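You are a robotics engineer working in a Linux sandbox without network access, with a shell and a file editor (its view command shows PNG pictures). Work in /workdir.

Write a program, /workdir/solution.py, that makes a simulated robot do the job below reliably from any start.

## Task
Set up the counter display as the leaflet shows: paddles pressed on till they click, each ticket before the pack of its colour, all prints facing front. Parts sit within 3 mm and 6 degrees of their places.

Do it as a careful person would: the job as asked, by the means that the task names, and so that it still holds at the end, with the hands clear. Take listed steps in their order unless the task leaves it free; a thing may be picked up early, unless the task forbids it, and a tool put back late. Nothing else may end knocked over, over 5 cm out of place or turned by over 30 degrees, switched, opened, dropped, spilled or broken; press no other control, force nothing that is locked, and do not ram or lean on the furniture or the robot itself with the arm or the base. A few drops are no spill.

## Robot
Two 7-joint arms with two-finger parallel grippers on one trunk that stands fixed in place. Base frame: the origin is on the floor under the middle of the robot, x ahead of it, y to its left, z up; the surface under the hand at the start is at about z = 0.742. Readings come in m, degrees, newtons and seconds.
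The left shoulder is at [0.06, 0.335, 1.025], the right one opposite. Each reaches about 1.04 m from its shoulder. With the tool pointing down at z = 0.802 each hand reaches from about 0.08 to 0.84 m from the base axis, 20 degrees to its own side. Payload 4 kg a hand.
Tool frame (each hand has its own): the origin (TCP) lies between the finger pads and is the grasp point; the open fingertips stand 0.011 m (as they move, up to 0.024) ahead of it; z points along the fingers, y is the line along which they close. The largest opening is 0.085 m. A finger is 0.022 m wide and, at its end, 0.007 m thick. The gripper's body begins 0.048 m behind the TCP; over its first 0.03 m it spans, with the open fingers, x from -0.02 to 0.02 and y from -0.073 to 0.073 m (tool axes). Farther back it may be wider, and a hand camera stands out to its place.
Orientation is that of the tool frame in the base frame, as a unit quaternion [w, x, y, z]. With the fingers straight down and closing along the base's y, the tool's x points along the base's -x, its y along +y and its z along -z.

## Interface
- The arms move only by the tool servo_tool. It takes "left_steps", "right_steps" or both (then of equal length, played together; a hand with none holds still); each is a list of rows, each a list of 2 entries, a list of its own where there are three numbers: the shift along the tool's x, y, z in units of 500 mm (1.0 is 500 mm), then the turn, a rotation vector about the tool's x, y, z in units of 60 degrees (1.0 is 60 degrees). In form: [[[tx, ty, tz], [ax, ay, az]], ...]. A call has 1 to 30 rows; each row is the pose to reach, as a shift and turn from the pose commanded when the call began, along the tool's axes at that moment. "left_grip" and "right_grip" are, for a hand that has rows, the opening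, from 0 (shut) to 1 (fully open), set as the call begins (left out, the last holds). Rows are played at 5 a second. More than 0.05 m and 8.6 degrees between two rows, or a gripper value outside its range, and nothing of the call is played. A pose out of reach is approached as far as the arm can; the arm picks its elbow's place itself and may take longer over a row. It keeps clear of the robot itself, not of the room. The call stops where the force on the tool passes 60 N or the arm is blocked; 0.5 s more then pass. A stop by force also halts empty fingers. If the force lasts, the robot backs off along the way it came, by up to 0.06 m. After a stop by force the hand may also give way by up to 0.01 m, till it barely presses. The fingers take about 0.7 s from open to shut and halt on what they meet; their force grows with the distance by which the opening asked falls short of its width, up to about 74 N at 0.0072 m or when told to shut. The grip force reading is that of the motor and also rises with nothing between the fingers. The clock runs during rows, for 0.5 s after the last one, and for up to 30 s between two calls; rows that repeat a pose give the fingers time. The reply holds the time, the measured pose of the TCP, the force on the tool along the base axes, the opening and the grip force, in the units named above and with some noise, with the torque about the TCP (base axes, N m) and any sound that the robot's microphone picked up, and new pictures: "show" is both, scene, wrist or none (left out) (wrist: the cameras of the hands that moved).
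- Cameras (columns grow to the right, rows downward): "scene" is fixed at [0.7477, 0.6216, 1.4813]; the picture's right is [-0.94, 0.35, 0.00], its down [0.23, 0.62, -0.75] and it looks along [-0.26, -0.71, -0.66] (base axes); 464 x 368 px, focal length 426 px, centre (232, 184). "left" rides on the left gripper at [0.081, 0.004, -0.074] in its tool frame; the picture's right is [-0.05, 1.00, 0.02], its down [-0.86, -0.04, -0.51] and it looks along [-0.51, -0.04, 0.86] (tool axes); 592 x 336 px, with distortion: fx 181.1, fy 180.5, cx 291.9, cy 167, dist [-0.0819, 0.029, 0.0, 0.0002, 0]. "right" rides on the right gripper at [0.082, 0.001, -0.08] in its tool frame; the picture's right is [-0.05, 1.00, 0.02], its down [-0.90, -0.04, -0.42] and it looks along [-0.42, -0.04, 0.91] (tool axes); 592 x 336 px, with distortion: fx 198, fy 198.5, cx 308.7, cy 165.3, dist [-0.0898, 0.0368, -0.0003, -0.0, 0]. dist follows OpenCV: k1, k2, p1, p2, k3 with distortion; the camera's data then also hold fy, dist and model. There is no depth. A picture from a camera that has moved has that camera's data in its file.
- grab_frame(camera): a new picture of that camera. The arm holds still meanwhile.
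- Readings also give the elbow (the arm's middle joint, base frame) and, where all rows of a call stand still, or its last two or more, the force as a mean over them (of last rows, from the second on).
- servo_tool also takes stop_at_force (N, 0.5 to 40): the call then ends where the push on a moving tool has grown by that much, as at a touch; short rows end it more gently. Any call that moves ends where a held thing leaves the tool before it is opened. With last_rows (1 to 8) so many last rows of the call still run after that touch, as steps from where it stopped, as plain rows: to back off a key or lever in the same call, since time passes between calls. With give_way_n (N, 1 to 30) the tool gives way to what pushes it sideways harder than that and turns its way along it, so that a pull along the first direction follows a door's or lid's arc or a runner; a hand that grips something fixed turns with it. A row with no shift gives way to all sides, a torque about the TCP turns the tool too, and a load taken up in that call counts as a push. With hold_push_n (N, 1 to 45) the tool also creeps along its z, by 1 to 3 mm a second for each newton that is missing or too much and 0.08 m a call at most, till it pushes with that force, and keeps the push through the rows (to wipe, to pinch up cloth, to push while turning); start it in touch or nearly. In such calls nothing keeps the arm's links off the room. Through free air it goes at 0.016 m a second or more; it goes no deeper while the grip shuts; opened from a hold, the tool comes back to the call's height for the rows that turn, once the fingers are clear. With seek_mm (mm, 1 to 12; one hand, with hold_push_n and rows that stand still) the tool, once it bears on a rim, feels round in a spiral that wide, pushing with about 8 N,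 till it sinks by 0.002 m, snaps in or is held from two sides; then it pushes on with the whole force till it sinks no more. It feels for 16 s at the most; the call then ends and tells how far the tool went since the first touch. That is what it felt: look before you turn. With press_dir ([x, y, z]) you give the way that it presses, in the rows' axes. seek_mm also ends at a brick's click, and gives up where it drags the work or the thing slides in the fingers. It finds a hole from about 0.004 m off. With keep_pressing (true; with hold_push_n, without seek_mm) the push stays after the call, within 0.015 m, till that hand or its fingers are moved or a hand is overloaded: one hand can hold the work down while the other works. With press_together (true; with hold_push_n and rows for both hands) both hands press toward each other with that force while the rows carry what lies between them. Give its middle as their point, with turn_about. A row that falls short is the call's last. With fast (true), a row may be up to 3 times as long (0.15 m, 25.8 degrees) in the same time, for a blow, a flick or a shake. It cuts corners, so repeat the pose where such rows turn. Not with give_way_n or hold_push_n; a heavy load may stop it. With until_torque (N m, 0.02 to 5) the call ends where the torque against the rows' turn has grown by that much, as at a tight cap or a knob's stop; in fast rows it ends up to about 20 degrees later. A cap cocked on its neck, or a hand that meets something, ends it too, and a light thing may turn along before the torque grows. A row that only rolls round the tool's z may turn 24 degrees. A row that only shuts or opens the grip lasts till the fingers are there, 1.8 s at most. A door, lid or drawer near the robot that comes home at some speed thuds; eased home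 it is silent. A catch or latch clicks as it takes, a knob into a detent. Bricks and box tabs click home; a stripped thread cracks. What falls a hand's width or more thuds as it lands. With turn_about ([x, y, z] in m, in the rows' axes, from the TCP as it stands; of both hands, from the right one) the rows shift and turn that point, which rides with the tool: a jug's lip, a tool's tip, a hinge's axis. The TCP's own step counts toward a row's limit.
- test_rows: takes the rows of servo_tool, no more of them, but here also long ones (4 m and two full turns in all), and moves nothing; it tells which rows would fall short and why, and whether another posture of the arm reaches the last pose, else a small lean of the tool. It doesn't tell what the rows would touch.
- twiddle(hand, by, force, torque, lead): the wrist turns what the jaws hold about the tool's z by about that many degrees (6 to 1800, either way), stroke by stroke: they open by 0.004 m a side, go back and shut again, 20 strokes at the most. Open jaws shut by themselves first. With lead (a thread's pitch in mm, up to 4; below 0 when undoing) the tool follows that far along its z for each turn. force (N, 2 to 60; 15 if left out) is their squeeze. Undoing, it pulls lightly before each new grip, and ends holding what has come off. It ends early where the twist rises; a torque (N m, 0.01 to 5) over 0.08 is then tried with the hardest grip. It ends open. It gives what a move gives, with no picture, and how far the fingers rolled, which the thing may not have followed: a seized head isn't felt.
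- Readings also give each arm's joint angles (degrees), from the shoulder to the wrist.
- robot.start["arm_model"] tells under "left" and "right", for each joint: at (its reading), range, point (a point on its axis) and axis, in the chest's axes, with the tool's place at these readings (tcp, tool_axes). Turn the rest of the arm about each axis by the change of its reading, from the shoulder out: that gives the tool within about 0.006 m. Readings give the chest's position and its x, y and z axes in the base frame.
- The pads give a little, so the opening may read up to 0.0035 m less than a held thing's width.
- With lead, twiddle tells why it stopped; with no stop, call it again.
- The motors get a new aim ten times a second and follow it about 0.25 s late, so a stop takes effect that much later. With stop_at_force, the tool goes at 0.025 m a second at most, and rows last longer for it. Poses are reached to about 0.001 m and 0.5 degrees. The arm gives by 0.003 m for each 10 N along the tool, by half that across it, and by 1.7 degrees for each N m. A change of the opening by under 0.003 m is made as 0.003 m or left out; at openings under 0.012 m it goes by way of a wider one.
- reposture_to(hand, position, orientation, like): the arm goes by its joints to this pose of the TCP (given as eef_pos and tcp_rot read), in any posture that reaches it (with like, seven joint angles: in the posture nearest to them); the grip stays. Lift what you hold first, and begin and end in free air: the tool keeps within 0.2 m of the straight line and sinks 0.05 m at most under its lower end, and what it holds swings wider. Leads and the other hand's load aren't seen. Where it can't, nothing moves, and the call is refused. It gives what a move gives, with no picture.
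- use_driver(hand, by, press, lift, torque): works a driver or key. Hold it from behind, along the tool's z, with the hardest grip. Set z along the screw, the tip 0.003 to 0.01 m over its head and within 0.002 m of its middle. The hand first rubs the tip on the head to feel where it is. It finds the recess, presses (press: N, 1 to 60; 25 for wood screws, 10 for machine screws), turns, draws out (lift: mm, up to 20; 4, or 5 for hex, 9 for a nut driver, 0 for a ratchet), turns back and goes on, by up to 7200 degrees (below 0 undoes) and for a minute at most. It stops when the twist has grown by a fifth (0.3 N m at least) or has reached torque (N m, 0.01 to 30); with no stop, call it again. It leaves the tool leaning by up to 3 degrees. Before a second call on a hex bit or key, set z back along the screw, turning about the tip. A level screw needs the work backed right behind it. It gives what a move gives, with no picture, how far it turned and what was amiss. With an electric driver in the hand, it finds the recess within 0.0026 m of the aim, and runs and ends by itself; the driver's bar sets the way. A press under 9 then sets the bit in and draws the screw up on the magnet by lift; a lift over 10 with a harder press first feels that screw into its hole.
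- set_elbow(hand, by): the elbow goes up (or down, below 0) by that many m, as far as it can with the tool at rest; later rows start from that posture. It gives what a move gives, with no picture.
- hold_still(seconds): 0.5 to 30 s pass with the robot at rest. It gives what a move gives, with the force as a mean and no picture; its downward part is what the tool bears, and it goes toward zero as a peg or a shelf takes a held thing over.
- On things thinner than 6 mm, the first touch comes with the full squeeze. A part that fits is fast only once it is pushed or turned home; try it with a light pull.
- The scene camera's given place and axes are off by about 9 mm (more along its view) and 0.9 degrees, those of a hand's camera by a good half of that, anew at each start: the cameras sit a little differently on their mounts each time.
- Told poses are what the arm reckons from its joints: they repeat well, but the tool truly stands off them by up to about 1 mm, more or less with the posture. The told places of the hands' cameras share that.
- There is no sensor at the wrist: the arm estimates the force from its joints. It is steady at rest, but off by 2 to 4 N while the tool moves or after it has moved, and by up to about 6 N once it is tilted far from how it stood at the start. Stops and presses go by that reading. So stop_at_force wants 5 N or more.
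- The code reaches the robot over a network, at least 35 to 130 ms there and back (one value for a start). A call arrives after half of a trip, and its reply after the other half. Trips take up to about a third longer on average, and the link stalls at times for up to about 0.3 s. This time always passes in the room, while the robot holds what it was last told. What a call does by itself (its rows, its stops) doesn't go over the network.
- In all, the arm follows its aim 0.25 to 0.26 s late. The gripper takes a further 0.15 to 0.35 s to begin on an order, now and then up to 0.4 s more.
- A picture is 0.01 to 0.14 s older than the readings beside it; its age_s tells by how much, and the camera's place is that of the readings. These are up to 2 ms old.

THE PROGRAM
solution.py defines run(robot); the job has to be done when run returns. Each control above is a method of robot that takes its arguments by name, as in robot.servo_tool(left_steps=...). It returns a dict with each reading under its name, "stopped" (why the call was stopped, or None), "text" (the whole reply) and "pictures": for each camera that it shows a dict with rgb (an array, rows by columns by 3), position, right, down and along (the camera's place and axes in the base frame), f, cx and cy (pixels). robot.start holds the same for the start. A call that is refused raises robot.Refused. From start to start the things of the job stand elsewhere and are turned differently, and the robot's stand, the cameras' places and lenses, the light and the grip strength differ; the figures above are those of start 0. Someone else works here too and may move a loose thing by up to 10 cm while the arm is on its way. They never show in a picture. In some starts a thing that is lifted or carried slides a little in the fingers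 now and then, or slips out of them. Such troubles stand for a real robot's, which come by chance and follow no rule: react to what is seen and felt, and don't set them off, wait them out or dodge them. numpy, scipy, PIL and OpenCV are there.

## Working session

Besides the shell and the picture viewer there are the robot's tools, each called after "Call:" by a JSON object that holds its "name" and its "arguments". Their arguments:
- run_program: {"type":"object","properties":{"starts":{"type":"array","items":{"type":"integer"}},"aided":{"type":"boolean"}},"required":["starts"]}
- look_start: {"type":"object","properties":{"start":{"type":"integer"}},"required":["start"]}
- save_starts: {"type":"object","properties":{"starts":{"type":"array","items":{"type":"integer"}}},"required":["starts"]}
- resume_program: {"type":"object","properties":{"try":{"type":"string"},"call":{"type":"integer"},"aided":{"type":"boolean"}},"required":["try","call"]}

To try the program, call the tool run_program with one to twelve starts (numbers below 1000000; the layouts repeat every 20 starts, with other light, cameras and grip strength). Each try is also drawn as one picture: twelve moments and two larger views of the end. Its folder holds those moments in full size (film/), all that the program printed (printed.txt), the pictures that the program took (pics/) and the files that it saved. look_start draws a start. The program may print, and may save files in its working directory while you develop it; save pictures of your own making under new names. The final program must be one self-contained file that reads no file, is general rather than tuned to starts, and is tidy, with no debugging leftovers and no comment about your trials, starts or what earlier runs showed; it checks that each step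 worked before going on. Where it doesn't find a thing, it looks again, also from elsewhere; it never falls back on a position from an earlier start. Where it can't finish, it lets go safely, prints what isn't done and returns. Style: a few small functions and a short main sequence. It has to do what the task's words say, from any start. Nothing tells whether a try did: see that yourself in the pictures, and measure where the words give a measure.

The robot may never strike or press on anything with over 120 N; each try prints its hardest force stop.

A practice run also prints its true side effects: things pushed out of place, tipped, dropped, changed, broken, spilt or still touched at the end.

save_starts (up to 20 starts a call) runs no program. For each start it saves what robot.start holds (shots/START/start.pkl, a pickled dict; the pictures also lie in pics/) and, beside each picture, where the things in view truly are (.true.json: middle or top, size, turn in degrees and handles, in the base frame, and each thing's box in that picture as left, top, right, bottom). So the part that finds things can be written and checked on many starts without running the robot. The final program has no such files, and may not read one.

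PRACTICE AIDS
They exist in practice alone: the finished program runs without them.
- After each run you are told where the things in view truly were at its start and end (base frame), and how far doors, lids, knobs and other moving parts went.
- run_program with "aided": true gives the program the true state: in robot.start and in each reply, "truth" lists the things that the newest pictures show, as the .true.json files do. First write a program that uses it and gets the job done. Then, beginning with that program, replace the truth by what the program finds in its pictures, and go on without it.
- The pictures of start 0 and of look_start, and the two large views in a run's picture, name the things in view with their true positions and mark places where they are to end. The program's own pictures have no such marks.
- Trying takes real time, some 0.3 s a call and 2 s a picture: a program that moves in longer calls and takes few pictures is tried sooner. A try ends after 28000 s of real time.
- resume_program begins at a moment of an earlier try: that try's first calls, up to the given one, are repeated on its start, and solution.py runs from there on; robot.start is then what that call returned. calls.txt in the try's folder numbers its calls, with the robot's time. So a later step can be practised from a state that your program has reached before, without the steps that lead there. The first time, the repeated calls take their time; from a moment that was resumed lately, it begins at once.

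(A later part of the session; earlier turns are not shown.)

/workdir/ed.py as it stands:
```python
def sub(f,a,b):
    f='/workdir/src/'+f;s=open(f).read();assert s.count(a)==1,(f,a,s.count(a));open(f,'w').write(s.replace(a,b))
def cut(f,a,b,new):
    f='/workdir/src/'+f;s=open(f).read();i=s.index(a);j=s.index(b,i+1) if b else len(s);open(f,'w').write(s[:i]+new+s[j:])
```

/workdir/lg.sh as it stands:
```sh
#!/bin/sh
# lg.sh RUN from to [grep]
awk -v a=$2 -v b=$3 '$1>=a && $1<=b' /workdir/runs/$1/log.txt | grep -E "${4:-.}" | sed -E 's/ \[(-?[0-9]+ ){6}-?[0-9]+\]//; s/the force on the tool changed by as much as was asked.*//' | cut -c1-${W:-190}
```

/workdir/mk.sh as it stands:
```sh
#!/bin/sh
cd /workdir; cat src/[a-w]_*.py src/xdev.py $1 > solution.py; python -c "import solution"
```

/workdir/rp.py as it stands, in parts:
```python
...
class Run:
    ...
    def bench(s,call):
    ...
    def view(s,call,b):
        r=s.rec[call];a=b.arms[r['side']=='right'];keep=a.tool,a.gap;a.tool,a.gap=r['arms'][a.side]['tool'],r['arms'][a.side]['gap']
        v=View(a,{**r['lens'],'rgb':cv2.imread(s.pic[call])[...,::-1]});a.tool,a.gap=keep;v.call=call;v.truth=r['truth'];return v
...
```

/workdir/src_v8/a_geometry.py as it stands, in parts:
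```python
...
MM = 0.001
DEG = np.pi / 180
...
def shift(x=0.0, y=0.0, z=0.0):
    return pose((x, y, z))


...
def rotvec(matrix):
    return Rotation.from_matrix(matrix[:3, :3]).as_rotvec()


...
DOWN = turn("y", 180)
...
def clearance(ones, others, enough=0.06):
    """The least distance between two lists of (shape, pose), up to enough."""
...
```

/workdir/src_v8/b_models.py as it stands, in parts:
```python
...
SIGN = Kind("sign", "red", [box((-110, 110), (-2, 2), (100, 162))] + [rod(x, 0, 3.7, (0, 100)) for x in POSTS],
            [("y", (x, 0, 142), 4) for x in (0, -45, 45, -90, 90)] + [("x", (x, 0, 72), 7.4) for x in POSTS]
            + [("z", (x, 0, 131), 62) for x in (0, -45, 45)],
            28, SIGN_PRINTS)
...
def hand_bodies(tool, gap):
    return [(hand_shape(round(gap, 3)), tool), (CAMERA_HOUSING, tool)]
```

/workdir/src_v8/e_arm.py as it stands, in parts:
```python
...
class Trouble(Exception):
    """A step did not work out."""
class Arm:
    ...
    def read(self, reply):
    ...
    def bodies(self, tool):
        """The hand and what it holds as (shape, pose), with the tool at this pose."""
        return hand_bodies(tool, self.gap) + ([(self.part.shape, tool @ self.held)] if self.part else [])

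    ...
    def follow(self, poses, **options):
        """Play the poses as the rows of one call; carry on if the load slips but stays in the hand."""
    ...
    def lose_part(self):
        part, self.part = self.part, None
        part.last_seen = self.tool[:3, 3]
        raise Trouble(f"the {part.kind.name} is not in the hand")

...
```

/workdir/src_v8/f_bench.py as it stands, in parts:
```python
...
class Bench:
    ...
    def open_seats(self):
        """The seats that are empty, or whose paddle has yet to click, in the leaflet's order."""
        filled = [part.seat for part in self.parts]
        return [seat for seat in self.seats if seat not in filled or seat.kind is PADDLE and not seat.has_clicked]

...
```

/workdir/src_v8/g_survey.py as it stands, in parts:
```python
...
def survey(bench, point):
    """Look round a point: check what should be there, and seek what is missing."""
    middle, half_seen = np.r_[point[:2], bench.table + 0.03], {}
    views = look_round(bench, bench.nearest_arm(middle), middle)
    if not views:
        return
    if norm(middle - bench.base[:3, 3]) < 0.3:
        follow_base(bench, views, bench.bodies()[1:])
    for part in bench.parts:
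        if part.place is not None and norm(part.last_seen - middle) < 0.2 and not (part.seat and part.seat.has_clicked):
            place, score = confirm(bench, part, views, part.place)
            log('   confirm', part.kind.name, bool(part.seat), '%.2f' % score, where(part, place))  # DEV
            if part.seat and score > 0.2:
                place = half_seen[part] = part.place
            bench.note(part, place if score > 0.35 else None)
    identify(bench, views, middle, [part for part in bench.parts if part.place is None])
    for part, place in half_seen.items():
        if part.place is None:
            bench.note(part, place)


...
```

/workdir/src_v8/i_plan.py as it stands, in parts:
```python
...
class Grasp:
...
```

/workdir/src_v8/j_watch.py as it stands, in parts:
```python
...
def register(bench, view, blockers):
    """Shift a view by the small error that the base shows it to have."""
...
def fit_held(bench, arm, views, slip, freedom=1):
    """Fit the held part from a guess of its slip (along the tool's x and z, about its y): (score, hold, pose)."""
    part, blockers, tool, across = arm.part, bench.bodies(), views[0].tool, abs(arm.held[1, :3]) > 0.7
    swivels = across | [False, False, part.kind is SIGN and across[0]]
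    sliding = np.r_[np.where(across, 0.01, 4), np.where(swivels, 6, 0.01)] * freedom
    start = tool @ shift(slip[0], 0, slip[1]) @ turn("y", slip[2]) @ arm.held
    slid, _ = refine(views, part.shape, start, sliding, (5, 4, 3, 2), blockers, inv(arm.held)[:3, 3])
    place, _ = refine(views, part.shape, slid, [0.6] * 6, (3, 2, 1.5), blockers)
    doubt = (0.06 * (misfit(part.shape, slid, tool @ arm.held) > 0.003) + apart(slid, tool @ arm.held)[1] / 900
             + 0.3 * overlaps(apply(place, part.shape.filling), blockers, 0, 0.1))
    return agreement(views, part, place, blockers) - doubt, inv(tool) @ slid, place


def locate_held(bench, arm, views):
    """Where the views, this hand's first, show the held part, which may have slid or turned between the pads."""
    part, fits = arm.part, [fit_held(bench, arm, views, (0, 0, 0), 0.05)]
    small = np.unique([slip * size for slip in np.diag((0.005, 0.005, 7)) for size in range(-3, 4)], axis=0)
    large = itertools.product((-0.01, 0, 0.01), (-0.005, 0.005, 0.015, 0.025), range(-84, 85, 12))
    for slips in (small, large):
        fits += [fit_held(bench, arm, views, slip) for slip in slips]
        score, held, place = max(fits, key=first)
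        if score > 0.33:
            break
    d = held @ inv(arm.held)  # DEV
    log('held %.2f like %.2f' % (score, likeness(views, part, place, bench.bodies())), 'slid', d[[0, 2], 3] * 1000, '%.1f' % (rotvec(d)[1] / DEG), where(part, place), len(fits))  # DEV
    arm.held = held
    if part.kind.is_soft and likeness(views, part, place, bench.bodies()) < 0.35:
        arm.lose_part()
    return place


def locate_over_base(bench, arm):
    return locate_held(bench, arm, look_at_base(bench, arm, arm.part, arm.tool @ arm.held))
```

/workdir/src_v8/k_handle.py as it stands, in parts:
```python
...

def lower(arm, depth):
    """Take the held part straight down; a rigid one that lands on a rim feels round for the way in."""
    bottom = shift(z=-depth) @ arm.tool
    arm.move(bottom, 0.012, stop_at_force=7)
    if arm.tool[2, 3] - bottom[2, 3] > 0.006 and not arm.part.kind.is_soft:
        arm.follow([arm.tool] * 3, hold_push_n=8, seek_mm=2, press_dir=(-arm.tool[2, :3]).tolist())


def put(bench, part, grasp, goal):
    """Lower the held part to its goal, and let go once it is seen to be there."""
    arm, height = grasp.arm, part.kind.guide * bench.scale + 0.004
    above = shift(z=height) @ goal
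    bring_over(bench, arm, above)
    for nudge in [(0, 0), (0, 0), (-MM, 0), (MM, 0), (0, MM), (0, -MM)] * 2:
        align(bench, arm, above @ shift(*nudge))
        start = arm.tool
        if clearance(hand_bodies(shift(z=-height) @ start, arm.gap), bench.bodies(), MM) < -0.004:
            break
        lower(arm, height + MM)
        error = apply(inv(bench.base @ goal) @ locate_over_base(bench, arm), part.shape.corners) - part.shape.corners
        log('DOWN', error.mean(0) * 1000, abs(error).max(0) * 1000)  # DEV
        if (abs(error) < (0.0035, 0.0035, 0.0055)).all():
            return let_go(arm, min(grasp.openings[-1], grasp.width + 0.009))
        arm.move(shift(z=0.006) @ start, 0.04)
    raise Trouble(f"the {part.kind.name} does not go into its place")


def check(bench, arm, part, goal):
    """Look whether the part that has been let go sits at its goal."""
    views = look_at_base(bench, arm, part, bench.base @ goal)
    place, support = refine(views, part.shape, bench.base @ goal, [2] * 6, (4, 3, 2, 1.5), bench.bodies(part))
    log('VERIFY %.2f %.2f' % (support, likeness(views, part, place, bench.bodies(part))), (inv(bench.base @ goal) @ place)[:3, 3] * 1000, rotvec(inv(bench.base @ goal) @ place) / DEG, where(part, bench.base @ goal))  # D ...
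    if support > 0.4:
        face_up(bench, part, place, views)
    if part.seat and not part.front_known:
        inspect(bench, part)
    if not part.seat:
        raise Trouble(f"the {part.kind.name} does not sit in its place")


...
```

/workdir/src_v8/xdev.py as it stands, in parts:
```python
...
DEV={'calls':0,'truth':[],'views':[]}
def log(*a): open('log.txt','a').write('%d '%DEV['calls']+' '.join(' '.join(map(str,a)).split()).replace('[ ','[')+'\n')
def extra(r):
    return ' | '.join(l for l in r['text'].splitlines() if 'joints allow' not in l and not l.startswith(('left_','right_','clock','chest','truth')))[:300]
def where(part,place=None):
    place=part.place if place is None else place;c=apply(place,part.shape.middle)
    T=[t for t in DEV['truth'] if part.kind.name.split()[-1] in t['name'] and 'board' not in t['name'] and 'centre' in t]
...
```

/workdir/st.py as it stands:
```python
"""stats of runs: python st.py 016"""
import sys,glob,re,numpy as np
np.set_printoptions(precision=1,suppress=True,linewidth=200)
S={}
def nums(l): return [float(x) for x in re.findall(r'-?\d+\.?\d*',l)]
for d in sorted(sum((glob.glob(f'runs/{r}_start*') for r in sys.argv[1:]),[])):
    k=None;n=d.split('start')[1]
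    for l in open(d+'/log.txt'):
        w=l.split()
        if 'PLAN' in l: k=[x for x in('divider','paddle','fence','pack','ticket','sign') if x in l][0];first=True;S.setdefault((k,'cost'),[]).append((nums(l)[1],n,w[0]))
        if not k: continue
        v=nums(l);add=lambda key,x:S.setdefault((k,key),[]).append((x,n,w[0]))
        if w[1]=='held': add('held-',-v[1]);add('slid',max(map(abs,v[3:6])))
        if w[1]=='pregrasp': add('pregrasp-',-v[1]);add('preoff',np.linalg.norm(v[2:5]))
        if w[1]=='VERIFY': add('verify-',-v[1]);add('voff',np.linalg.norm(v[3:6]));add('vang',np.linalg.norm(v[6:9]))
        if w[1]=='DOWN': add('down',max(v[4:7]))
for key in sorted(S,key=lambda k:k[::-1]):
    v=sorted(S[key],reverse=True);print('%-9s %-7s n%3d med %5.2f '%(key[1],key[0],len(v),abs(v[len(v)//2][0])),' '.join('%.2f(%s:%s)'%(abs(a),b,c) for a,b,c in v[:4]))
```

View /workdir/pics/m.png

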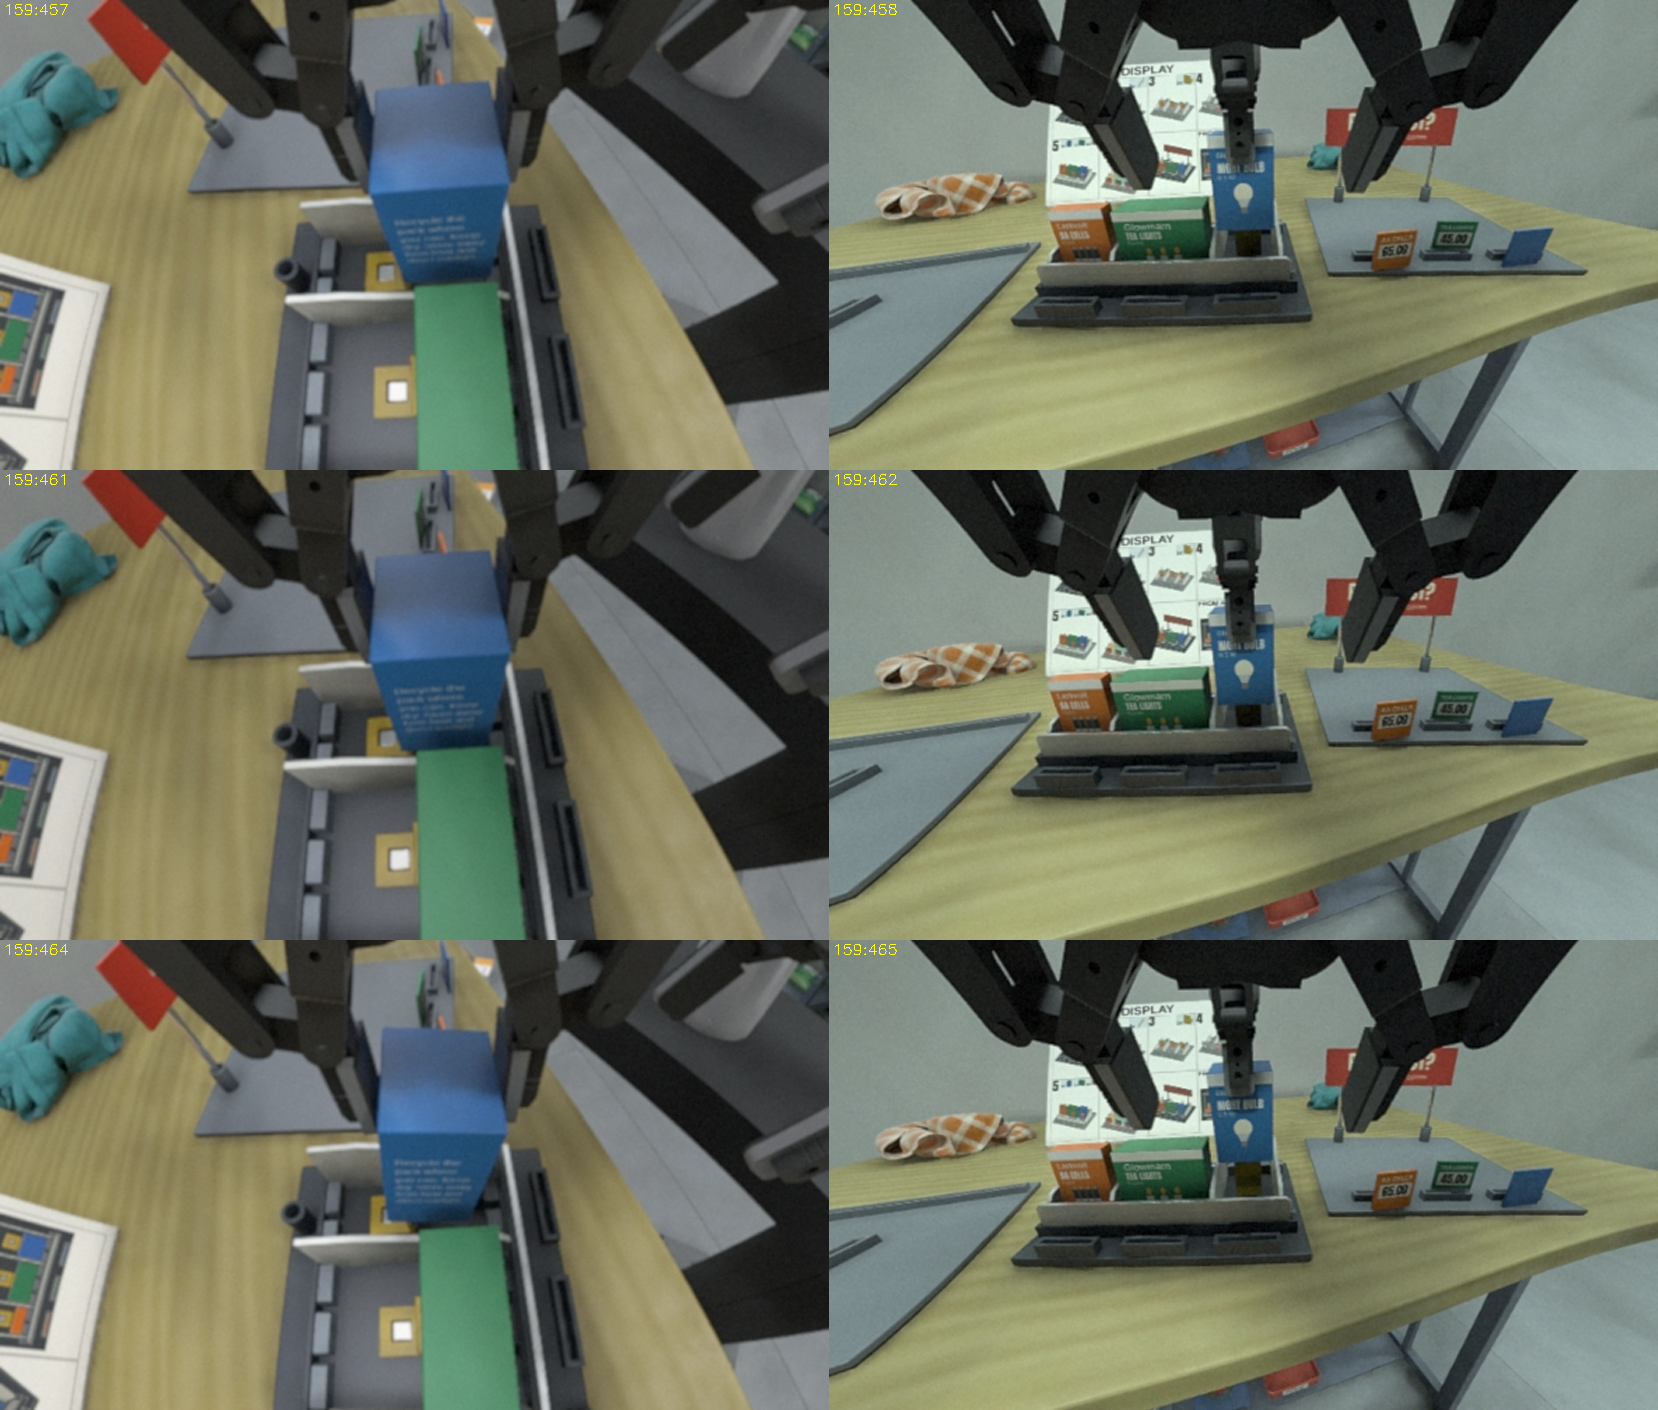

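```bash
cd /workdir && python - <<'E'
import glob,re,numpy as np
np.set_printoptions(precision=2,suppress=True)
ok=[];bad=[]
for d in sorted(sum((glob.glob(f'runs/{r}_start*') for r in ('016','017','019','020')),[])):
    k=None
    for l in open(d+'/log.txt'):
        if 'PLAN' in l: k='pack' in l and l.split()[3];n=0
        if k and ' DOWN ' in l:
            v=[float(x) for x in re.findall(r'-?\d+\.?\d*',l)];n+=1
            if n==1: (ok if v[3]<5 else bad).append((d[-3:],k,*v[1:]))
a=np.array([o[2:] for o in ok]);print(len(a),a.mean(0),a.std(0),a.min(0),a.max(0))
for b in bad: print(b)
E
cat t20.py; python st.py 020 | grep -E '^(down|held-|verify-)'
```

```text
134 [-0.24 -0.03  0.17  0.69  0.71  0.47] [0.53 0.52 0.31 0.44 0.41 0.27] [-2.7 -1.9 -1.4  0.1  0.   0.1] [1.2 1.2 0.8 2.7 2.2 1.6]
('111', 'orange', 0.6, -0.8, 14.1, 0.8, 1.6, 14.3)
('120', 'orange', -0.2, 1.2, 47.5, 0.3, 1.4, 47.6)
('135', 'green', -0.7, 0.2, 47.6, 0.9, 0.5, 47.9)
('137', 'green', -0.2, 1.3, 47.8, 0.3, 1.9, 48.1)
('159', 'blue', 0.3, 1.1, 46.4, 0.5, 2.2, 47.0)
"""replay held fits with the present code: t20.py EVERY RUNPATTERN.. ; prints those that moved then or now"""
from rp import *
import dev,re
LOG=[];dev.where=lambda *a:'';dev.log=lambda *a:LOG.append(a);n=0;S={}
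for d in sorted(sum([glob.glob(f'/workdir/runs/{p}') for p in sys.argv[2:]],[])):
    name=d.split('/')[-1];R=None;L=open(d+'/log.txt').read().splitlines()
    for i,l in enumerate(L):
        m=re.match(r'(\d+) held (\S+) like (\S+) slid \[(\S+) (\S+?) ?\] (\S+)',l)
        if not m: continue
        c=int(m[1]);sx,sz,a=map(float,m.groups()[3:]);n+=1;was=np.hypot(sx,sz)>3.5 or abs(a)>4
        if not was and n%int(sys.argv[1]) and float(m[2])>.5: continue
        R=R or Run(name);b=R.bench(c);V=[R.view(c-1,b),R.view(c,b)];arm=V[0].arm;o=V[1].arm;nm=arm.part.kind.name
        V[0].other_hand=hand_bodies(o.tool,o.gap);V[1].other_hand=hand_bodies(arm.tool,arm.gap)
        if 'register' in L[i-1]:
            for v in V: register(b,v,b.bodies(arm.part)[1:]+[(arm.part.shape,arm.tool@arm.held)])
        try: locate_held(b,arm,V)
        except Trouble: pass
        h=LOG[-1];S.setdefault(nm.split()[-1],[]).append((float(m[2]),float(h[0].split()[1])))
        if abs(h[2]-(sx,sz)).max()>2 or abs(float(h[3])-a)>2.5: print(name[9:],c,nm,'was',m[2],sx,sz,a,'| now',h[0][5:],h[2].round(1),h[3],h[-1],flush=True)
print({k:(len(v),np.median(v,0).round(2).tolist(),np.min(v,0).tolist()) for k,v in S.items()})
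down      divider n 51 med  1.40  14.10(136:141) 13.70(150:193) 11.50(149:188) 4.70(149:204)
down      fence   n 12 med  0.90  2.00(139:363) 2.00(136:400) 1.70(159:359) 1.10(147:456)
down      pack    n 46 med  0.90  48.10(137:454) 47.40(159:502) 47.30(159:482) 47.10(159:492)
down      paddle  n 36 med  1.90  2.60(137:258) 2.40(150:367) 2.40(147:281) 2.30(153:235)
down      sign    n 11 med  1.30  1.80(138:714) 1.60(153:598) 1.60(149:742) 1.30(158:624)
down      ticket  n 35 med  1.60  12.80(139:610) 12.60(139:621) 3.50(139:632) 3.40(158:592)
held-     divider n162 med  0.83  0.71(153:98) 0.72(159:202) 0.72(159:132) 0.72(149:155)
held-     fence   n 37 med  0.87  0.71(139:359) 0.72(145:388) 0.73(159:352) 0.74(159:355)
held-     pack    n142 med  0.64  0.11(159:537) 0.11(159:530) 0.13(159:588) 0.13(159:543)
held-     paddle  n130 med  0.69  0.39(154:356) 0.43(159:235) 0.44(149:357) 0.44(139:236)
held-     sign    n 35 med  0.62  0.46(149:742) 0.47(149:735) 0.48(138:714) 0.48(138:707)
held-     ticket  n118 med  0.63  0.35(149:677) 0.35(139:520) 0.36(154:639) 0.39(139:515)
verify-   divider n 48 med  0.87  0.66(137:209) 0.72(137:147) 0.75(149:267) 0.76(150:273)
verify-   fence   n 12 med  0.92  0.78(159:363) 0.78(150:496) 0.79(149:511) 0.80(154:484)
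verify-   pack    n 37 med  0.85  0.44(159:551) 0.52(159:608) 0.74(136:435) 0.75(139:429)
verify-   paddle  n 36 med  0.84  0.73(149:361) 0.74(149:402) 0.75(150:454) 0.75(150:371)
verify-   sign    n 11 med  0.77  0.53(149:746) 0.59(145:607) 0.64(154:810) 0.66(158:628)
verify-   ticket  n 33 med  0.79  0.60(147:661) 0.63(149:643) 0.66(149:713) 0.67(139:636)
```

```bash
cd /workdir && python - <<'E'
from ed import *
sub('j_watch.py',"    swivels = across | [False, False, part.kind is SIGN and across[0]]\n","    swivels = across | part.kind.is_soft | [False, False, part.kind is SIGN and across[0]]\n")
E
OMP_NUM_THREADS=1 python - <<'E' 2>&1 | tail -60
from rp import *
import dev,re
LOG=[];dev.where=lambda *a:'';dev.log=lambda *a:LOG.append(a)
def replay(name,calls,carry=False):
    R=Run(name);held=None
    for c in calls:
        b=R.bench(c);V=[R.view(c-1,b),R.view(c,b)];arm=V[0].arm;o=V[1].arm
        if carry and held is not None: arm.held=held
        V[0].other_hand=hand_bodies(o.tool,o.gap);V[1].other_hand=hand_bodies(arm.tool,arm.gap)
        for v in V: register(b,v,b.bodies(arm.part)[1:]+[(arm.part.shape,arm.tool@arm.held)])
        goal=[s.goal for s in b.seats if s.kind.name==arm.part.kind.name][0]
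        P=locate_held(b,arm,V);held=arm.held;d=inv(b.base@goal)@P
        print(name[9:],c,LOG[-1][0],(d[:3,3]*1000).round(1),(rotvec(d)/DEG).round(1))
replay('020_start159',[455,458,462,465,468,472,475,478,482],True)
replay('019_start135',[422,425,429,432,435,439,442,445,449],True)
replay('019_start120',[484,487,491,494,497,501],True)
replay('020_start137',[447,450,454,457,460,464],True)
E
```

```text
159 455 held 0.79 like 1.00 [ 1.   0.8 80.9] [ 0.2 -0.1  0.2]
159 458 held 0.71 like 1.00 [ 0.3 -0.4 52.1] [ 0.2 -0.3  0.1]
159 462 held 0.73 like 1.00 [ 0.4  2.6 46.5] [ 1.9 -0.1  0.1]
159 465 held 0.56 like 1.00 [ 0.4 11.5 57.1] [ 8.  -0.7 -0.8]
159 468 held 0.60 like 1.00 [ 1.  12.9 49.5] [ 8.9 -0.2 -0.2]
159 472 held 0.59 like 1.00 [ 0.9 12.8 44.9] [10.1 -0.2 -0.2]
159 475 held 0.63 like 1.00 [ 1.  14.  58.1] [11.  -0.  -0.1]
159 478 held 0.60 like 1.00 [-0.3 12.7 49.3] [10.1 -0.1 -0.2]
159 482 held 0.58 like 1.00 [ 1.2 14.4 45.1] [10.7 -0.8 -0.5]
135 422 held 0.83 like 1.00 [-1.  -1.5 82.5] [-0.6  0.1  0.6]
135 425 held 0.80 like 1.00 [ 0.9  1.2 53.9] [ 0.3 -0.2  0.2]
135 429 held 0.79 like 1.00 [-1.   0.9 47.6] [0.7 0.4 0.3]
135 432 held 0.82 like 1.00 [-0.  -0.5 60.4] [ 0.   0.1 -0.2]
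135 435 held 0.78 like 1.00 [ 0.6  0.9 54.2] [0.3 0.1 0. ]
135 439 held 0.80 like 1.00 [-0.4  0.6 47.3] [0.7 0.2 0.1]
135 442 held 0.79 like 1.00 [-0.1 -0.4 61.1] [ 0.4  0.1 -0.2]
135 445 held 0.80 like 1.00 [-1.   0.2 54.2] [ 0.2 -0.2 -0.2]
135 449 held 0.72 like 1.00 [-1.5  0.8  0.1] [0.1 0.2 0.1]
120 484 held 0.68 like 1.00 [ 1.1 -0.9 81.6] [ 0.1  0.  -0.6]
120 487 held 0.69 like 1.00 [ 0.2  0.  53.7] [ 0.1 -0.  -0.9]
120 491 held 0.67 like 1.00 [-0.3  1.5 47.5] [ 0.1  0.  -1.1]
120 494 held 0.66 like 1.00 [-0.9  1.3 60. ] [ 0.4 -0.  -1.7]
120 497 held 0.68 like 1.00 [ 1.   0.1 53.8] [-0.2 -0.6 -1.6]
120 501 held 0.62 like 1.00 [-0.4  1.  -0. ] [-0.2 -0.  -1. ]
137 447 held 0.74 like 1.00 [-1.4  0.1 82. ] [ 0.4  0.5 -0.3]
137 450 held 0.62 like 1.00 [ 0.2 -1.9 53.1] [-1.5 -0.3  0.6]
137 454 held 0.67 like 1.00 [-0.1  1.6 47.8] [ 0.5 -0.1 -0.3]
137 457 held 0.68 like 1.00 [ 0.5 -0.1 59.1] [ 0.7 -0.2 -0.5]
137 460 held 0.67 like 1.00 [-0.  -0.3 53.5] [-0.3  0.2 -0.2]
137 464 held 0.69 like 1.00 [-0.8  0.   0.3] [0.1 0.3 0. ]
```

```bash
cd /workdir && python - <<'E'
from ed import *
f='k_handle.py'
cut(f,"def lower(arm, depth):","    if arm.tool[2, 3] - bottom",'''def lower(arm, way):
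    """Take the held part down, going aside in the middle of the way; a rigid one that lands on a rim feels round."""
    bottom, shares = shift(*way) @ arm.tool, np.linspace(0, 1, int(-way[2] / 0.0024) + 2)[1:]
    poses = [shift(*way[:2] * np.clip(2.5 * share - 0.5, 0, 1), way[2] * share) @ arm.tool for share in shares]
    arm.follow(poses + [bottom], stop_at_force=7)
''')
sub(f,'''    """Lower the held part to its goal, and let go once it is seen to be there."""
    arm, height = grasp.arm, part.kind.guide * bench.scale + 0.004
    above = shift(z=height) @ goal
''','''    """Lower the held part to its goal, a pack from well before its paddle, and let go once it is seen to be there."""
    arm, entry = grasp.arm, np.array([0, -0.004 * part.kind.is_soft, part.kind.guide * bench.scale + 0.004])
    above = shift(*entry) @ goal
''')
sub(f,'''        start = arm.tool
        if clearance(hand_bodies(shift(z=-height) @ start, arm.gap), bench.bodies(), MM) < -0.004:
            break
        lower(arm, height + MM)
''','''        start, way = arm.tool, -bench.base[:3, :3] @ entry
        if clearance(hand_bodies(shift(*way) @ start, arm.gap), bench.bodies(), MM) < -0.004:
            break
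        lower(arm, way - (0, 0, MM))
''')
E
W=170 ./lg.sh 020_start159 545 736 'DOWN|VERIFY|PLAN|TROUBLE|found|confirm .*False|pregrasp|lying|standing|prints|stopped' | head -70; W=190 ./lg.sh 020_start139 600 636 '^[0-9]+ [rl] .*(stop|seek|felt|feel)|held|off|DOWN|VERIFY|PLAN'
```

```text
547 DOWN [0.3 -1.2 2.5] [1.2 1.5 3. ]
551 VERIFY 0.44 1.00 [-0.9 0.1 1.5] [-0.6 0.2 -0.1] at [437.5 -282. 795.9] -118
551 prints [-13.2 0.8 -2.6 17.3]
551 TROUBLE the blue pack does not sit in its place
570 confirm blue pack False 0.33 at [437.5 -281.3 797.4] 61
570 confirm orange ticket False 0.61 at [363.2 -405.3 773.8] -111
570 standing blue pack 0.47 at [408.2 -270.3 785.4] 64
570 lying blue pack 0.87 at [418.1 -275.4 797.3] -118
570 prints [169.9 -10.7 -17.8 58.6 -68.2 -36.1 -20.2 -35. ]
570 found blue pack 0.87 sure True at [418.1 -275.4 797.3] -118
570 ==== PLAN blue pack -16.4 | l ('y', (0, 0, 71), -15, 180) [-4.4 0. 82.3] [64.5 64.5]
577 pregrasp 0.66 [-1.2 0. -0.2] [-0. -0.1 -0. ] at [418.9 -274.4 797.2] -118
604 DOWN [1.2 -1.9 -1.4] [1.7 2.2 1.6]
608 VERIFY 0.52 1.00 [1.5 -0.8 -0.7] [-0.2 -0.6 1.2] at [437.5 -282. 795.9] -118
608 prints [9.9 0. 0. 21.1 4. -7.2 0. 0. ]
616 prints [-20. 0. 0. -30.2 -7.3 -23.4 0. 0. ]
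620 prints [-12.9 0. 0. -13. 19.4 -27.5 0. 0. ]
623 prints [13.8 -0.2 -6.4 -48.7 -33.1 -42.3 1.5 -0.1]
626 prints [25.2 -2.1 -21.7 -47.1 -23.8 -36.8 1.4 -7.6]
626 TROUBLE the blue pack does not sit in its place
642 confirm blue pack False 0.38 at [436.4 -282.4 795.1] 63
642 confirm orange ticket False 0.65 at [363. -405.2 774.1] -112
642 ==== PLAN blue pack -13.2 | r ('y', (0, 0, 14), -180, 0) [0. 0. 0.9] [64.5] | l ('y', (0, 0, 71), -15, 0) [-3.1 0. 77.4] [64.5]
647 pregrasp 0.37 [0.9 -0. 0.1] [-0. -0. -0.] at [436.7 -281.6 795. ] 63
649 r 10 t 1365.9 [437.2 -280.9 856.4] e [0.2 0.3 22.9] 0.6 F [-1.7 -0.4 5.3] gap 64.3 1.2 stopped in row 6 (right hand): 
650 TROUBLE the fingers did not get hold of the blue pack
666 confirm blue pack False 0.40 at [436.1 -282.4 795.1] 63
666 confirm orange ticket False 0.70 at [362.9 -405.3 774.3] -111
666 ==== PLAN blue pack -13.0 | l ('y', (0, 0, 14), 165, 180) [4.4 0. -3.5] [64.5] | r ('y', (0, 0, 71), 0, 180) [-0. 0. 77.9] [64.5]
673 pregrasp 0.49 [-1.7 0. 0.1] [-0. 0. -0.] at [435.4 -283.9 795. ] 63
675 l 10 t 1417.1 [439.9 -275. 856.8] e [2. 4.6 18.9] 0.1 F [0.2 1.1 1. ] gap 64.3 0.4 stopped in row 7 (left hand): 
676 TROUBLE the fingers did not get hold of the blue pack
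696 confirm blue pack False 0.40 at [436. -282.2 794.9] 63
696 confirm orange ticket False 0.74 at [362.7 -405.2 774.4] -111
696 ==== PLAN blue pack -12.7 | l ('y', (0, 0, 14), 165, 0) [4.4 0. -3.5] [64.5] | r ('y', (0, 0, 71), 0, 0) [-0. 0. 77.9] [64.5]
703 pregrasp 0.37 [0.5 -0.3 0.1] [0.1 -0. -0.1] at [435.9 -281.6 794.8] 63
705 l 10 t 1483.4 [441.9 -272.6 857. ] e [3.3 4.7 19.4] 0.1 F [-2. 1. 3.2] gap 64.3 1.6 stopped in row 7 (left hand): 
706 TROUBLE the fingers did not get hold of the blue pack
726 confirm blue pack False 0.42 at [435.8 -282.3 794.8] 63
726 confirm orange ticket False 0.74 at [362.6 -405.2 774.4] -111
726 ==== PLAN blue pack -12.5 | r ('y', (0, 0, 14), -180, 180) [0. 0. 0.9] [64.5] | l ('y', (0, 0, 71), -15, 180) [-3.1 0. 77.4] [64.5]
730 pregrasp 0.43 [-0. 1. 0.1] [0. 0. 0.1] at [436.7 -282.8 794.7] 63
732 r 9 t 1537.1 [437.5 -281.8 856.1] e [0.3 0.6 22.9] 0.2 F [-1.2 0.9 5.1] gap 64.3 1.0 stopped in row 6 (right hand): 
733 TROUBLE the fingers did not get hold of the blue pack
602 held 0.65 like 1.00 slid [-0.5 0.3] 2.2 at [382.4 -250.3 792.3] -118 20
602 off 3.0
605 held 0.62 like 1.00 slid [-0.7 0.7] 1.3 at [381.9 -252.3 792.4] -118 20
605 off 1.6
607 l 9 t 1141.1 [382.3 -251.6 821.6] e [-1.7 0.6 12.1] 0.2 F [0.7 -0.1 -0.1] gap 2.8 71.6 stopped in row 6 (left hand): 
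610 held 0.63 like 1.00 slid [1.2 -1.4] -2.3 at [381.5 -252.4 788. ] -119 20
610 DOWN [0.7 -0.4 11.8] [1.7 0.6 12.8]
613 held 0.64 like 1.00 slid [-0.1 -0.1] -0.1 at [382.3 -252.2 795.7] -118 20
613 off 3.3
616 held 0.61 like 1.00 slid [0.2 0.1] 0.5 at [382.3 -251.4 793.3] -118 20
616 off 0.8
618 l 9 t 1167.2 [382.3 -253.3 821.6] e [-0.7 -0.4 13.8] 0.0 F [0.5 -0.8 0.7] gap 2.8 70.8 stopped in row 5 (left hand): 
621 held 0.59 like 1.00 slid [1.2 0.8] -3.2 at [381.3 -252.8 787.5] -118 20
621 DOWN [1.2 -0.4 11.2] [2.5 0.5 12.6]
624 held 0.60 like 1.00 slid [1.6 1.3] -2.2 at [382.6 -250.1 790.7] -119 20
624 off 5.0
627 held 0.59 like 1.00 slid [-1.2 -0.9] 2.2 at [382.1 -250.8 794.7] -118 20
627 off 2.5
629 l 9 t 1193.4 [382.2 -254.2 821.4] e [0. -0.7 11.9] 0.2 F [0.2 -0.9 1.3] gap 2.8 70.6 stopped in row 6 (left hand): 
630 l 3 t 1196.7 [382. -252.7 810.3] e [-0.2 1.5 -11.1] 0.6 F [-0.1 0.5 1.4] gap 2.8 70.6 the left tool went since the first touch: [-0.0005, 0.0014, -0.0112] | stopped in row 3 (left hand):
632 held 0.57 like 1.00 slid [-3.1 -0. ] 5.1 at [382.7 -250.2 776.8] -119 20
632 DOWN [-1.8 -0.4 0.5] [3.5 0.9 2.3]
636 VERIFY 0.67 1.00 [-0.2 0.3 0.7] [0.5 -0.5 0.5] at [382.2 -252. 776.2] -118
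```

```bash
cd /workdir && python - <<'E'
from ed import *
sub('j_watch.py',"        arm.lose_part()\n    return place\n","        arm.lose_part()\n    if part.kind.is_soft and score < 0.25:\n        raise Trouble(f\"the {part.kind.name} cannot be made out in the hand\")\n    return place\n")
sub('k_handle.py',"    if support > 0.4:\n","    if support > (0.6 if part.kind.is_soft else 0.4):\n")
sub('g_survey.py',"place if score > 0.35 else None)","place if score > (0.7 if part is bench.concern else 0.35) else None)")
E
sed -n '/^def locate_held/,/^def locate_over/p' src/j_watch.py; cat mkres.py; grep -n '^46[0-6]' runs/020_start159/calls.txt | cut -c1-100
```

```text
def locate_held(bench, arm, views):
    """Where the views, this hand's first, show the held part, which may have slid or turned between the pads."""
    part, fits = arm.part, [fit_held(bench, arm, views, (0, 0, 0), 0.05)]
    small = np.unique([slip * size for slip in np.diag((0.005, 0.005, 7)) for size in range(-3, 4)], axis=0)
    large = itertools.product((-0.01, 0, 0.01), (-0.005, 0.005, 0.015, 0.025), range(-84, 85, 12))
    for slips in (small, large):
        fits += [fit_held(bench, arm, views, slip) for slip in slips]
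        score, held, place = max(fits, key=first)
        if score > 0.33:
            break
    d = held @ inv(arm.held)  # DEV
    log('held %.2f like %.2f' % (score, likeness(views, part, place, bench.bodies())), 'slid', d[[0, 2], 3] * 1000, '%.1f' % (rotvec(d)[1] / DEG), where(part, place), len(fits))  # DEV
    arm.held = held
    if part.kind.is_soft and likeness(views, part, place, bench.bodies()) < 0.35:
        arm.lose_part()
    if part.kind.is_soft and score < 0.25:
        raise Trouble(f"the {part.kind.name} cannot be made out in the hand")
    return place


def locate_over_base(bench, arm):
"""python mkres.py RUN_startN call -> /tmp/res.py : dev prefix that restores the bench for resume_program (state of the first picture after the call)"""
from rp import *
import base64,zlib
R=Run(sys.argv[1]);c=min(k for k in R.rec if k>int(sys.argv[2]));r={k:v for k,v in R.rec[c].items() if k not in('truth','lens')}
st=pickle.load(open('/workdir/shots/0/start.pkl','rb'));r['start']={k:st[k] for k in('arm_model','chest position')}
open('/tmp/res.py','w').write('''
import base64,zlib
REC=pickle.loads(zlib.decompress(base64.b64decode(%r)))
def get_ready(b):
    r=REC;b.base,b.scale,b.leaflet=r['base'],r['scale'],r['leaflet'];order=('orange','green','blue');b.base_shape=Shape(base_solids(order),b.scale)
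    b.seats=seats(order,b.scale);kinds={x.kind.name:x.kind for x in b.seats};shapes={k:Shape(k.solids,b.scale) for k in kinds.values()}
    for name,place,seat,last in r['parts']:
        k=kinds[name];p=Part(k,shapes[k],-1 if k.prints else 1);b.note(p,place);p.last_seen=last;p.front_known=True;p.searches=1;b.parts.append(p)
        if p.seat and k is PADDLE: p.seat.has_clicked=True
        if place is None: b.concern=p
    for a in b.arms: a.__dict__.update({k:r['arms'][a.side][k] for k in('mount','mount_error','grey')})
_run=run
def run(robot):
    s=Spy(robot);s.start={**REC['start'],**robot.start,**robot.hold_still(seconds=.5)};s.start['pictures']={k:robot.grab_frame(camera=k)['pictures'][k] for k in('left','right')}
    class W:
        start=s.start;Refused=robot.Refused
        def __getattr__(w,n): return getattr(robot,n)
    _run(W())
'''%base64.b64encode(zlib.compress(pickle.dumps(r))))
460:460 852.8 s servo_tool
461:461 852.9 s grab_frame
462:462 852.9 s grab_frame
463:463 855.2 s servo_tool
464:464 855.3 s grab_frame
465:465 855.4 s grab_frame
466:466 865.7 s servo_tool
```

```bash
cd /workdir && python - <<'E'
s=open('mkres.py').read()
s=s.replace("_run=run\n","""    for a in b.arms:
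        if r['arms'][a.side]['part'] is not None and not DEV.get('once'):
            DEV['once']=1;p=a.part=b.parts[r['arms'][a.side]['part']];a.held=r['arms'][a.side]['held'];w=p.shape.size[1];g=b.open_seats()[0].goal
            try: put(b,p,Grasp(0,inv(a.held),w,None,None,a,(w+.02,)),g);check(b,a,p,g);b.concern=None
            except Trouble as t: log('TROUBLE',t)
_run=run
""")
open('mkres.py','w').write(s)
E
./mk.sh; (OMP_NUM_THREADS=1 python mock.py 19 > /tmp/m7.txt 2>&1 & OMP_NUM_THREADS=1 python mock.py 5 > /tmp/m3.txt 2>&1; wait); tail -n 22 /tmp/m7.txt | cut -c1-640; tail -n 22 /tmp/m3.txt | cut -c1-140; grep -c CRASH /tmp/mock19/log.txt /tmp/mock5/log.txt; grep MOCKHIT /tmp/mock19/log.txt | cut -c1-100 | head -20; python mkres.py 020_start159 463 && ./mk.sh /tmp/res.py
```

```text
The display is set up.
sim 806 s, cpu 167 s hits 12
blue tick [ 80 -92  -1] 0; cell pack [-80 -37  -1] -0; divider [-48   5  -1] 90; divider [-112    5   -1] 90; divider [112   5  -1] 90; divider [48  5 -1] 90; front fen [  0 -66  -1] 180; green tic [  0 -92  -1] 0; header si [ 0 87 -1] 0; night bul [ 80 -23  -1] -0; orange ti [-80 -92  -1] 0; paddle [80  4 -1] 0; paddle [-80 -24  -1] -0; paddle [ 0 -4 -1] -0; tea light [  0 -27  -1] -0
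The display is set up.
sim 841 s, cpu 156 s hits 13
blue tick [ 80 -92  -1] -0; cell pack [-80 -37  -1] -0; divider [-48   5  -1] 90; divider [-112    5   -1] 90; divider [48  5 -1] 90; divide
/tmp/mock19/log.txt:0
/tmp/mock5/log.txt:0
581 MOCKHIT right base -3.0
581 MOCKHIT right base -4.9
581 MOCKHIT right base -4.9
581 MOCKHIT right base -4.9
581 MOCKHIT right base -4.9
581 MOCKHIT right base -4.9
581 MOCKHIT right base -4.9
581 MOCKHIT right base -4.9
581 MOCKHIT right base -4.8
581 MOCKHIT right base -4.8
581 MOCKHIT right base -4.8
581 MOCKHIT right base -4.8
```

Call:
{"name": "resume_program", "arguments": {"try": "020_start159", "call": 463}}

```text
start 159: the program ran to its end; ended at 1180 s after 184 calls; force stops 0; side effects: display bulb broken; picture: runs/021_start159/film.png
truly, at the start (base frame, m): divider middle [0.534, 0.18, 0.778], turned 78.0 degrees; divider middle [0.527, 0.142, 0.778], turned 78.0 degrees; divider middle [0.519, 0.104, 0.778], turned 78.0 degrees; divider middle [0.511, 0.081, 0.778], turned 84.0 degrees; cell pack middle [0.417, -0.525, 0.79], turned -107.0 degrees; orange ticket middle [0.364, -0.406, 0.772], turned -112.0 degrees; tea light pack middle [0.448, -0.434, 0.788], turned 145.0 degrees; green ticket middle [0.345, -0.482, 0.772], turned -125.0 degrees; night bulb pack middle [0.362, -0.579, 0.791], turned -37.0 degrees; blue ticket middle [0.293, -0.521, 0.772], turned 68.0 degrees; front fence middle [0.651, 0.057, 0.769], turned 78.0 degrees; header sign middle [0.509, -0.576, 0.827], turned -123.0 degrees; paddle middle [0.447, 0.022, 0.775], turned 98.0 degrees; paddle middle [0.503, -0.008, 0.775], turned 120.0 degrees; paddle middle [0.577, 0.009, 0.775], turned 147.0 degrees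; display base middle [0.492, -0.227, 0.763], turned -118.0 degrees
truly, at the end (base frame, m): divider middle [0.475, -0.268, 0.781], turned -118.0 degrees; divider middle [0.447, -0.321, 0.781], turned -118.0 degrees; divider middle [0.545, -0.137, 0.781], turned -118.0 degrees; divider middle [0.517, -0.19, 0.781], turned -118.0 degrees; cell pack middle [0.498, -0.146, 0.794], turned -118.0 degrees; orange ticket middle [0.453, -0.121, 0.776], turned -118.0 degrees; tea light pack middle [0.47, -0.215, 0.792], turned -119.0 degrees; green ticket middle [0.417, -0.187, 0.776], turned -119.0 degrees; night bulb pack middle [0.439, -0.283, 0.795], turned -120.0 degrees; blue ticket middle [0.382, -0.252, 0.776], turned -118.0 degrees; front fence middle [0.438, -0.198, 0.772], turned -118.0 degrees; header sign middle [0.563, -0.265, 0.831], turned -118.0 degrees; paddle middle [0.472, -0.3, 0.779], turned -118.0 degrees; paddle middle [0.501, -0.232, 0.779], turned -118.0 degrees; goods board middle [0.425, -0.522, 0.761], turned -123.0 degrees; teal t-shirt middle [0.78, -0.768, 0.772], its own corners (two of the hem, then the upper outer ends) [[0.837, -0.8, 0.746], [0.829, -0.709, 0.746], [0.806, -0.675, 0.745], [0.804, -0.858, 0.745]], the middle of its top edge [0.688, -0.725, 0.746], 20% lying open
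The display is set up.
```

```bash
cd /workdir; grep -n -i 'crack' runs/021_start159/log.txt | cut -c1-260; W=200 ./lg.sh 021_start159 0 40 '^[0-9]+ r |held|off|DOWN|VERIFY|PLAN|TROUBLE|SLIP'
```

```text
29:19 r 3 t 889.8 [433.9 -280.9 892.1] e [-0.2 -0.3 0.2] 0.6 F [1.3 0.8 0. ] gap 45.6 11.2 [-26 28 -45 111 24 50 33] heard: crack
4 r 4 t 868.0 [438.2 -282.2 939. ] e [0.2 -0.9 -0.2] 0.0 F [-0.5 0.9 1.6] gap 44.5 2.7
5 r 1 t 868.7 [434.3 -279. 938.8] e [-0. 0.4 -0.1] 0.2 F [1.2 0.8 1.4] gap 44.5 1.8
6 r 3 t 869.9 [433.8 -279.8 914.1] e [-0.5 -0.4 0. ] 0.2 F [-1.1 1.8 1.7] gap 44.5 2.1
11 held 0.43 like 1.00 slid [0.2 1.8] 0.3 at [434.8 -279.6 875.5] -120 20
11 off 27.8
12 r 4 t 882.6 [433.3 -279.1 887. ] e [-0. 0.9 0.3] 0.5 F [-0.5 1.4 0.5] gap 44.5 2.7
14 held 0.35 like 1.00 slid [-0. -0.1] -0.1 at [433.9 -279.5 848.7] -119 20
14 off 1.6
15 r 2 t 884.9 [434.1 -280.6 885.9] e [0.5 -0.4 -0.5] 0.1 F [-1.2 0. 3.4] gap 44.5 2.5
16 r 24 t 886.7 [433.7 -280. 878.3] e [-3.9 2.5 45.6] 0.2 F [-0.2 1.8 1.3] gap 44.8 12.4 stopped in row 6 (right hand): 
18 held 0.42 like 1.00 slid [-0.8 0.4] -0.8 at [437.3 -282.9 839.2] -118 20
18 DOWN [0.9 0.2 43.3] [1.1 5.2 46.3]
19 r 3 t 889.8 [433.9 -280.9 892.1] e [-0.2 -0.3 0.2] 0.6 F [1.3 0.8 0. ] gap 45.6 11.2 heard: crack
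21 held 0.47 like 1.00 slid [0.9 0.6] -1.0 at [440.7 -284.3 852.6] -116 20
21 off 19.4
22 r 4 t 892.5 [434.1 -280.4 888.3] e [-0.1 0.3 -0. ] 0.2 F [0. 1.9 0.9] gap 45.6 11.3
24 held 0.53 like 1.00 slid [-0.3 0.7] 0.4 at [434.1 -280. 847.7] -118 20
24 off 1.3
25 r 2 t 894.8 [434.8 -281.6 888.6] e [0.1 -0.8 -0.1] 0.4 F [1.4 0.9 1. ] gap 45.6 11.0
26 r 24 t 900.3 [438.3 -283.5 837.8] e [-0. 0. 2.4] 0.2 F [0.3 1.6 2.8] gap 45.6 11.4 stopped in row 24 (right hand): 
28 held 0.54 like 1.00 slid [-0.1 0.5] -0.2 at [435.7 -282.6 796.7] -120 20
28 DOWN [1.4 -1.3 0.8] [2.6 2.6 1.2]
29 r 1 t 903.0 [438.4 -283.4 837.8] e [0.1 0.1 0. ] 0.0 F [0.5 1.8 2.4] gap 53.6 0.0
30 r 6 t 904.7 [448.9 -290.6 891.9] e [-0.2 0.4 0.7] 0.0 F [0.4 1. -0.4] gap 53.6 0.0
32 VERIFY 0.71 1.00 [0.9 -1.1 0.8] [-0.4 -0.3 -1.4] at [437.5 -282. 795.9] -118
32 ==== PLAN orange ticket 6.1 | r ('y', (0, 0, 35), 0, 0) [-0. 0. 55.3] [23. 9.]
36 r 1 t 919.8 [448.9 -291. 891.5] e [0. -0.4 -0.4] 0.0 F [-1. 0.7 0.7] gap 22.7 0.0
37 r 4 t 921.1 [362.7 -405. 885.4] e [-0.8 -0.3 -0.4] 0.3 F [-1.3 2.6 0.8] gap 22.7 0.1
38 r 3 t 922.4 [364.3 -404.7 863.5] e [0.8 0. 0.2] 0.2 F [-1.6 -0.2 2.1] gap 22.7 0.0
40 r 2 t 923.4 [363.7 -404.8 848.3] e [0.1 0.4 -0. ] 0.4 F [0.8 1.1 2.5] gap 22.7 0.1
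```

```bash
cd /workdir && python - <<'E'
import cv2,numpy as np,glob
def im(r,c): 
    f=glob.glob(f'runs/{r}/pics/{c:03d}_*.png')[0];i=cv2.imread(f)[0:260,200:440];i=cv2.resize(i,None,fx=2.2,fy=2.2,interpolation=cv2.INTER_CUBIC)
    i=np.uint8(255*(i/255)**.65);cv2.putText(i,f'{r[:3]}:{c}',(5,20),0,.7,(0,255,255),2);return i
import os
print(sorted(os.listdir('runs/021_start159/pics'))[:40:2])
E
sed -n 1,40p rp.py | cut -c1-220
```

```text
['515_left.json', '516_right.json', '526_right.json', '527_left.json', '529_right.json', '530_left.json', '533_right.json', '534_left.json', '536_right.json', '537_left.json', '539_right.json', '540_left.json', '544_right.json', '545_left.json', '548_right.json', '549_left.json', '556_right.json', '567_right.json', '568_left.json', '571_right.json']
"""replay: R=Run('009_start9'); b=R.bench(call); v=R.view(call,b)"""
from dev import *
import os
class Run:
    def __init__(s,name):
        s.dir='/workdir/runs/'+name;s.rec={}
        with open(s.dir+'/views.pkl','rb') as f:
            while True:
                try: r=pickle.load(f);s.rec[r['call']]=r
                except EOFError: break
        pics=sorted((int(os.path.basename(p).split('_')[0]),p) for p in glob.glob(s.dir+'/pics/*.png') if not os.path.basename(p).startswith('000'))
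        s.pic=dict(zip(sorted(s.rec),[p for _,p in pics][-len(s.rec):]))
    def bench(s,call):
        r=s.rec[call];b=Bench(types.SimpleNamespace(start=pickle.load(open('/workdir/shots/0/start.pkl','rb'))))
        b.base,b.scale,b.leaflet=r['base'],r['scale'],r['leaflet'];order=('orange','green','blue');b.base_shape=Shape(base_solids(order),b.scale)
        b.seats=seats(order,b.scale);kinds={x.kind.name:x.kind for x in b.seats};b.kinds=kinds;shapes={k:Shape(k.solids,b.scale) for k in kinds.values()};b.shapes=shapes
        for name,place,seat,last in r['parts']:
            k=kinds[name];p=Part(k,shapes[k],-1 if k.prints else 1);b.note(p,place);p.last_seen=last;p.front_known=True;b.parts.append(p)
        for a in b.arms:
            a.__dict__.update(r['arms'][a.side]);a.part=None if a.part is None else b.parts[a.part]
        return b
    def view(s,call,b):
        r=s.rec[call];a=b.arms[r['side']=='right'];keep=a.tool,a.gap;a.tool,a.gap=r['arms'][a.side]['tool'],r['arms'][a.side]['gap']
        v=View(a,{**r['lens'],'rgb':cv2.imread(s.pic[call])[...,::-1]});a.tool,a.gap=keep;v.call=call;v.truth=r['truth'];return v
    def raw(s,call,z=1):
        im=cv2.resize(cv2.imread(s.pic[call])[::-1,::-1],None,fx=z,fy=z,interpolation=cv2.INTER_CUBIC if z>1 else cv2.INTER_AREA);im=(255*(im/255)**.8).astype('u1');cv2.putText(im,f'{s.dir.split("start")[1]}:{call}',(3,1
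if __name__=='__main__':
    ims=[];z=float(sys.argv[1]);cols=int(sys.argv[2])
    for a in sys.argv[3:]:
        if '_' in a: R=Run(a)
        elif '-' in a: lo,hi=map(int,a.split('-'));ims+=[R.raw(c,z) for c in R.rec if lo<=c<=hi]
        else: ims.append(R.raw(int(a),z))
    show(ims,cols)
```

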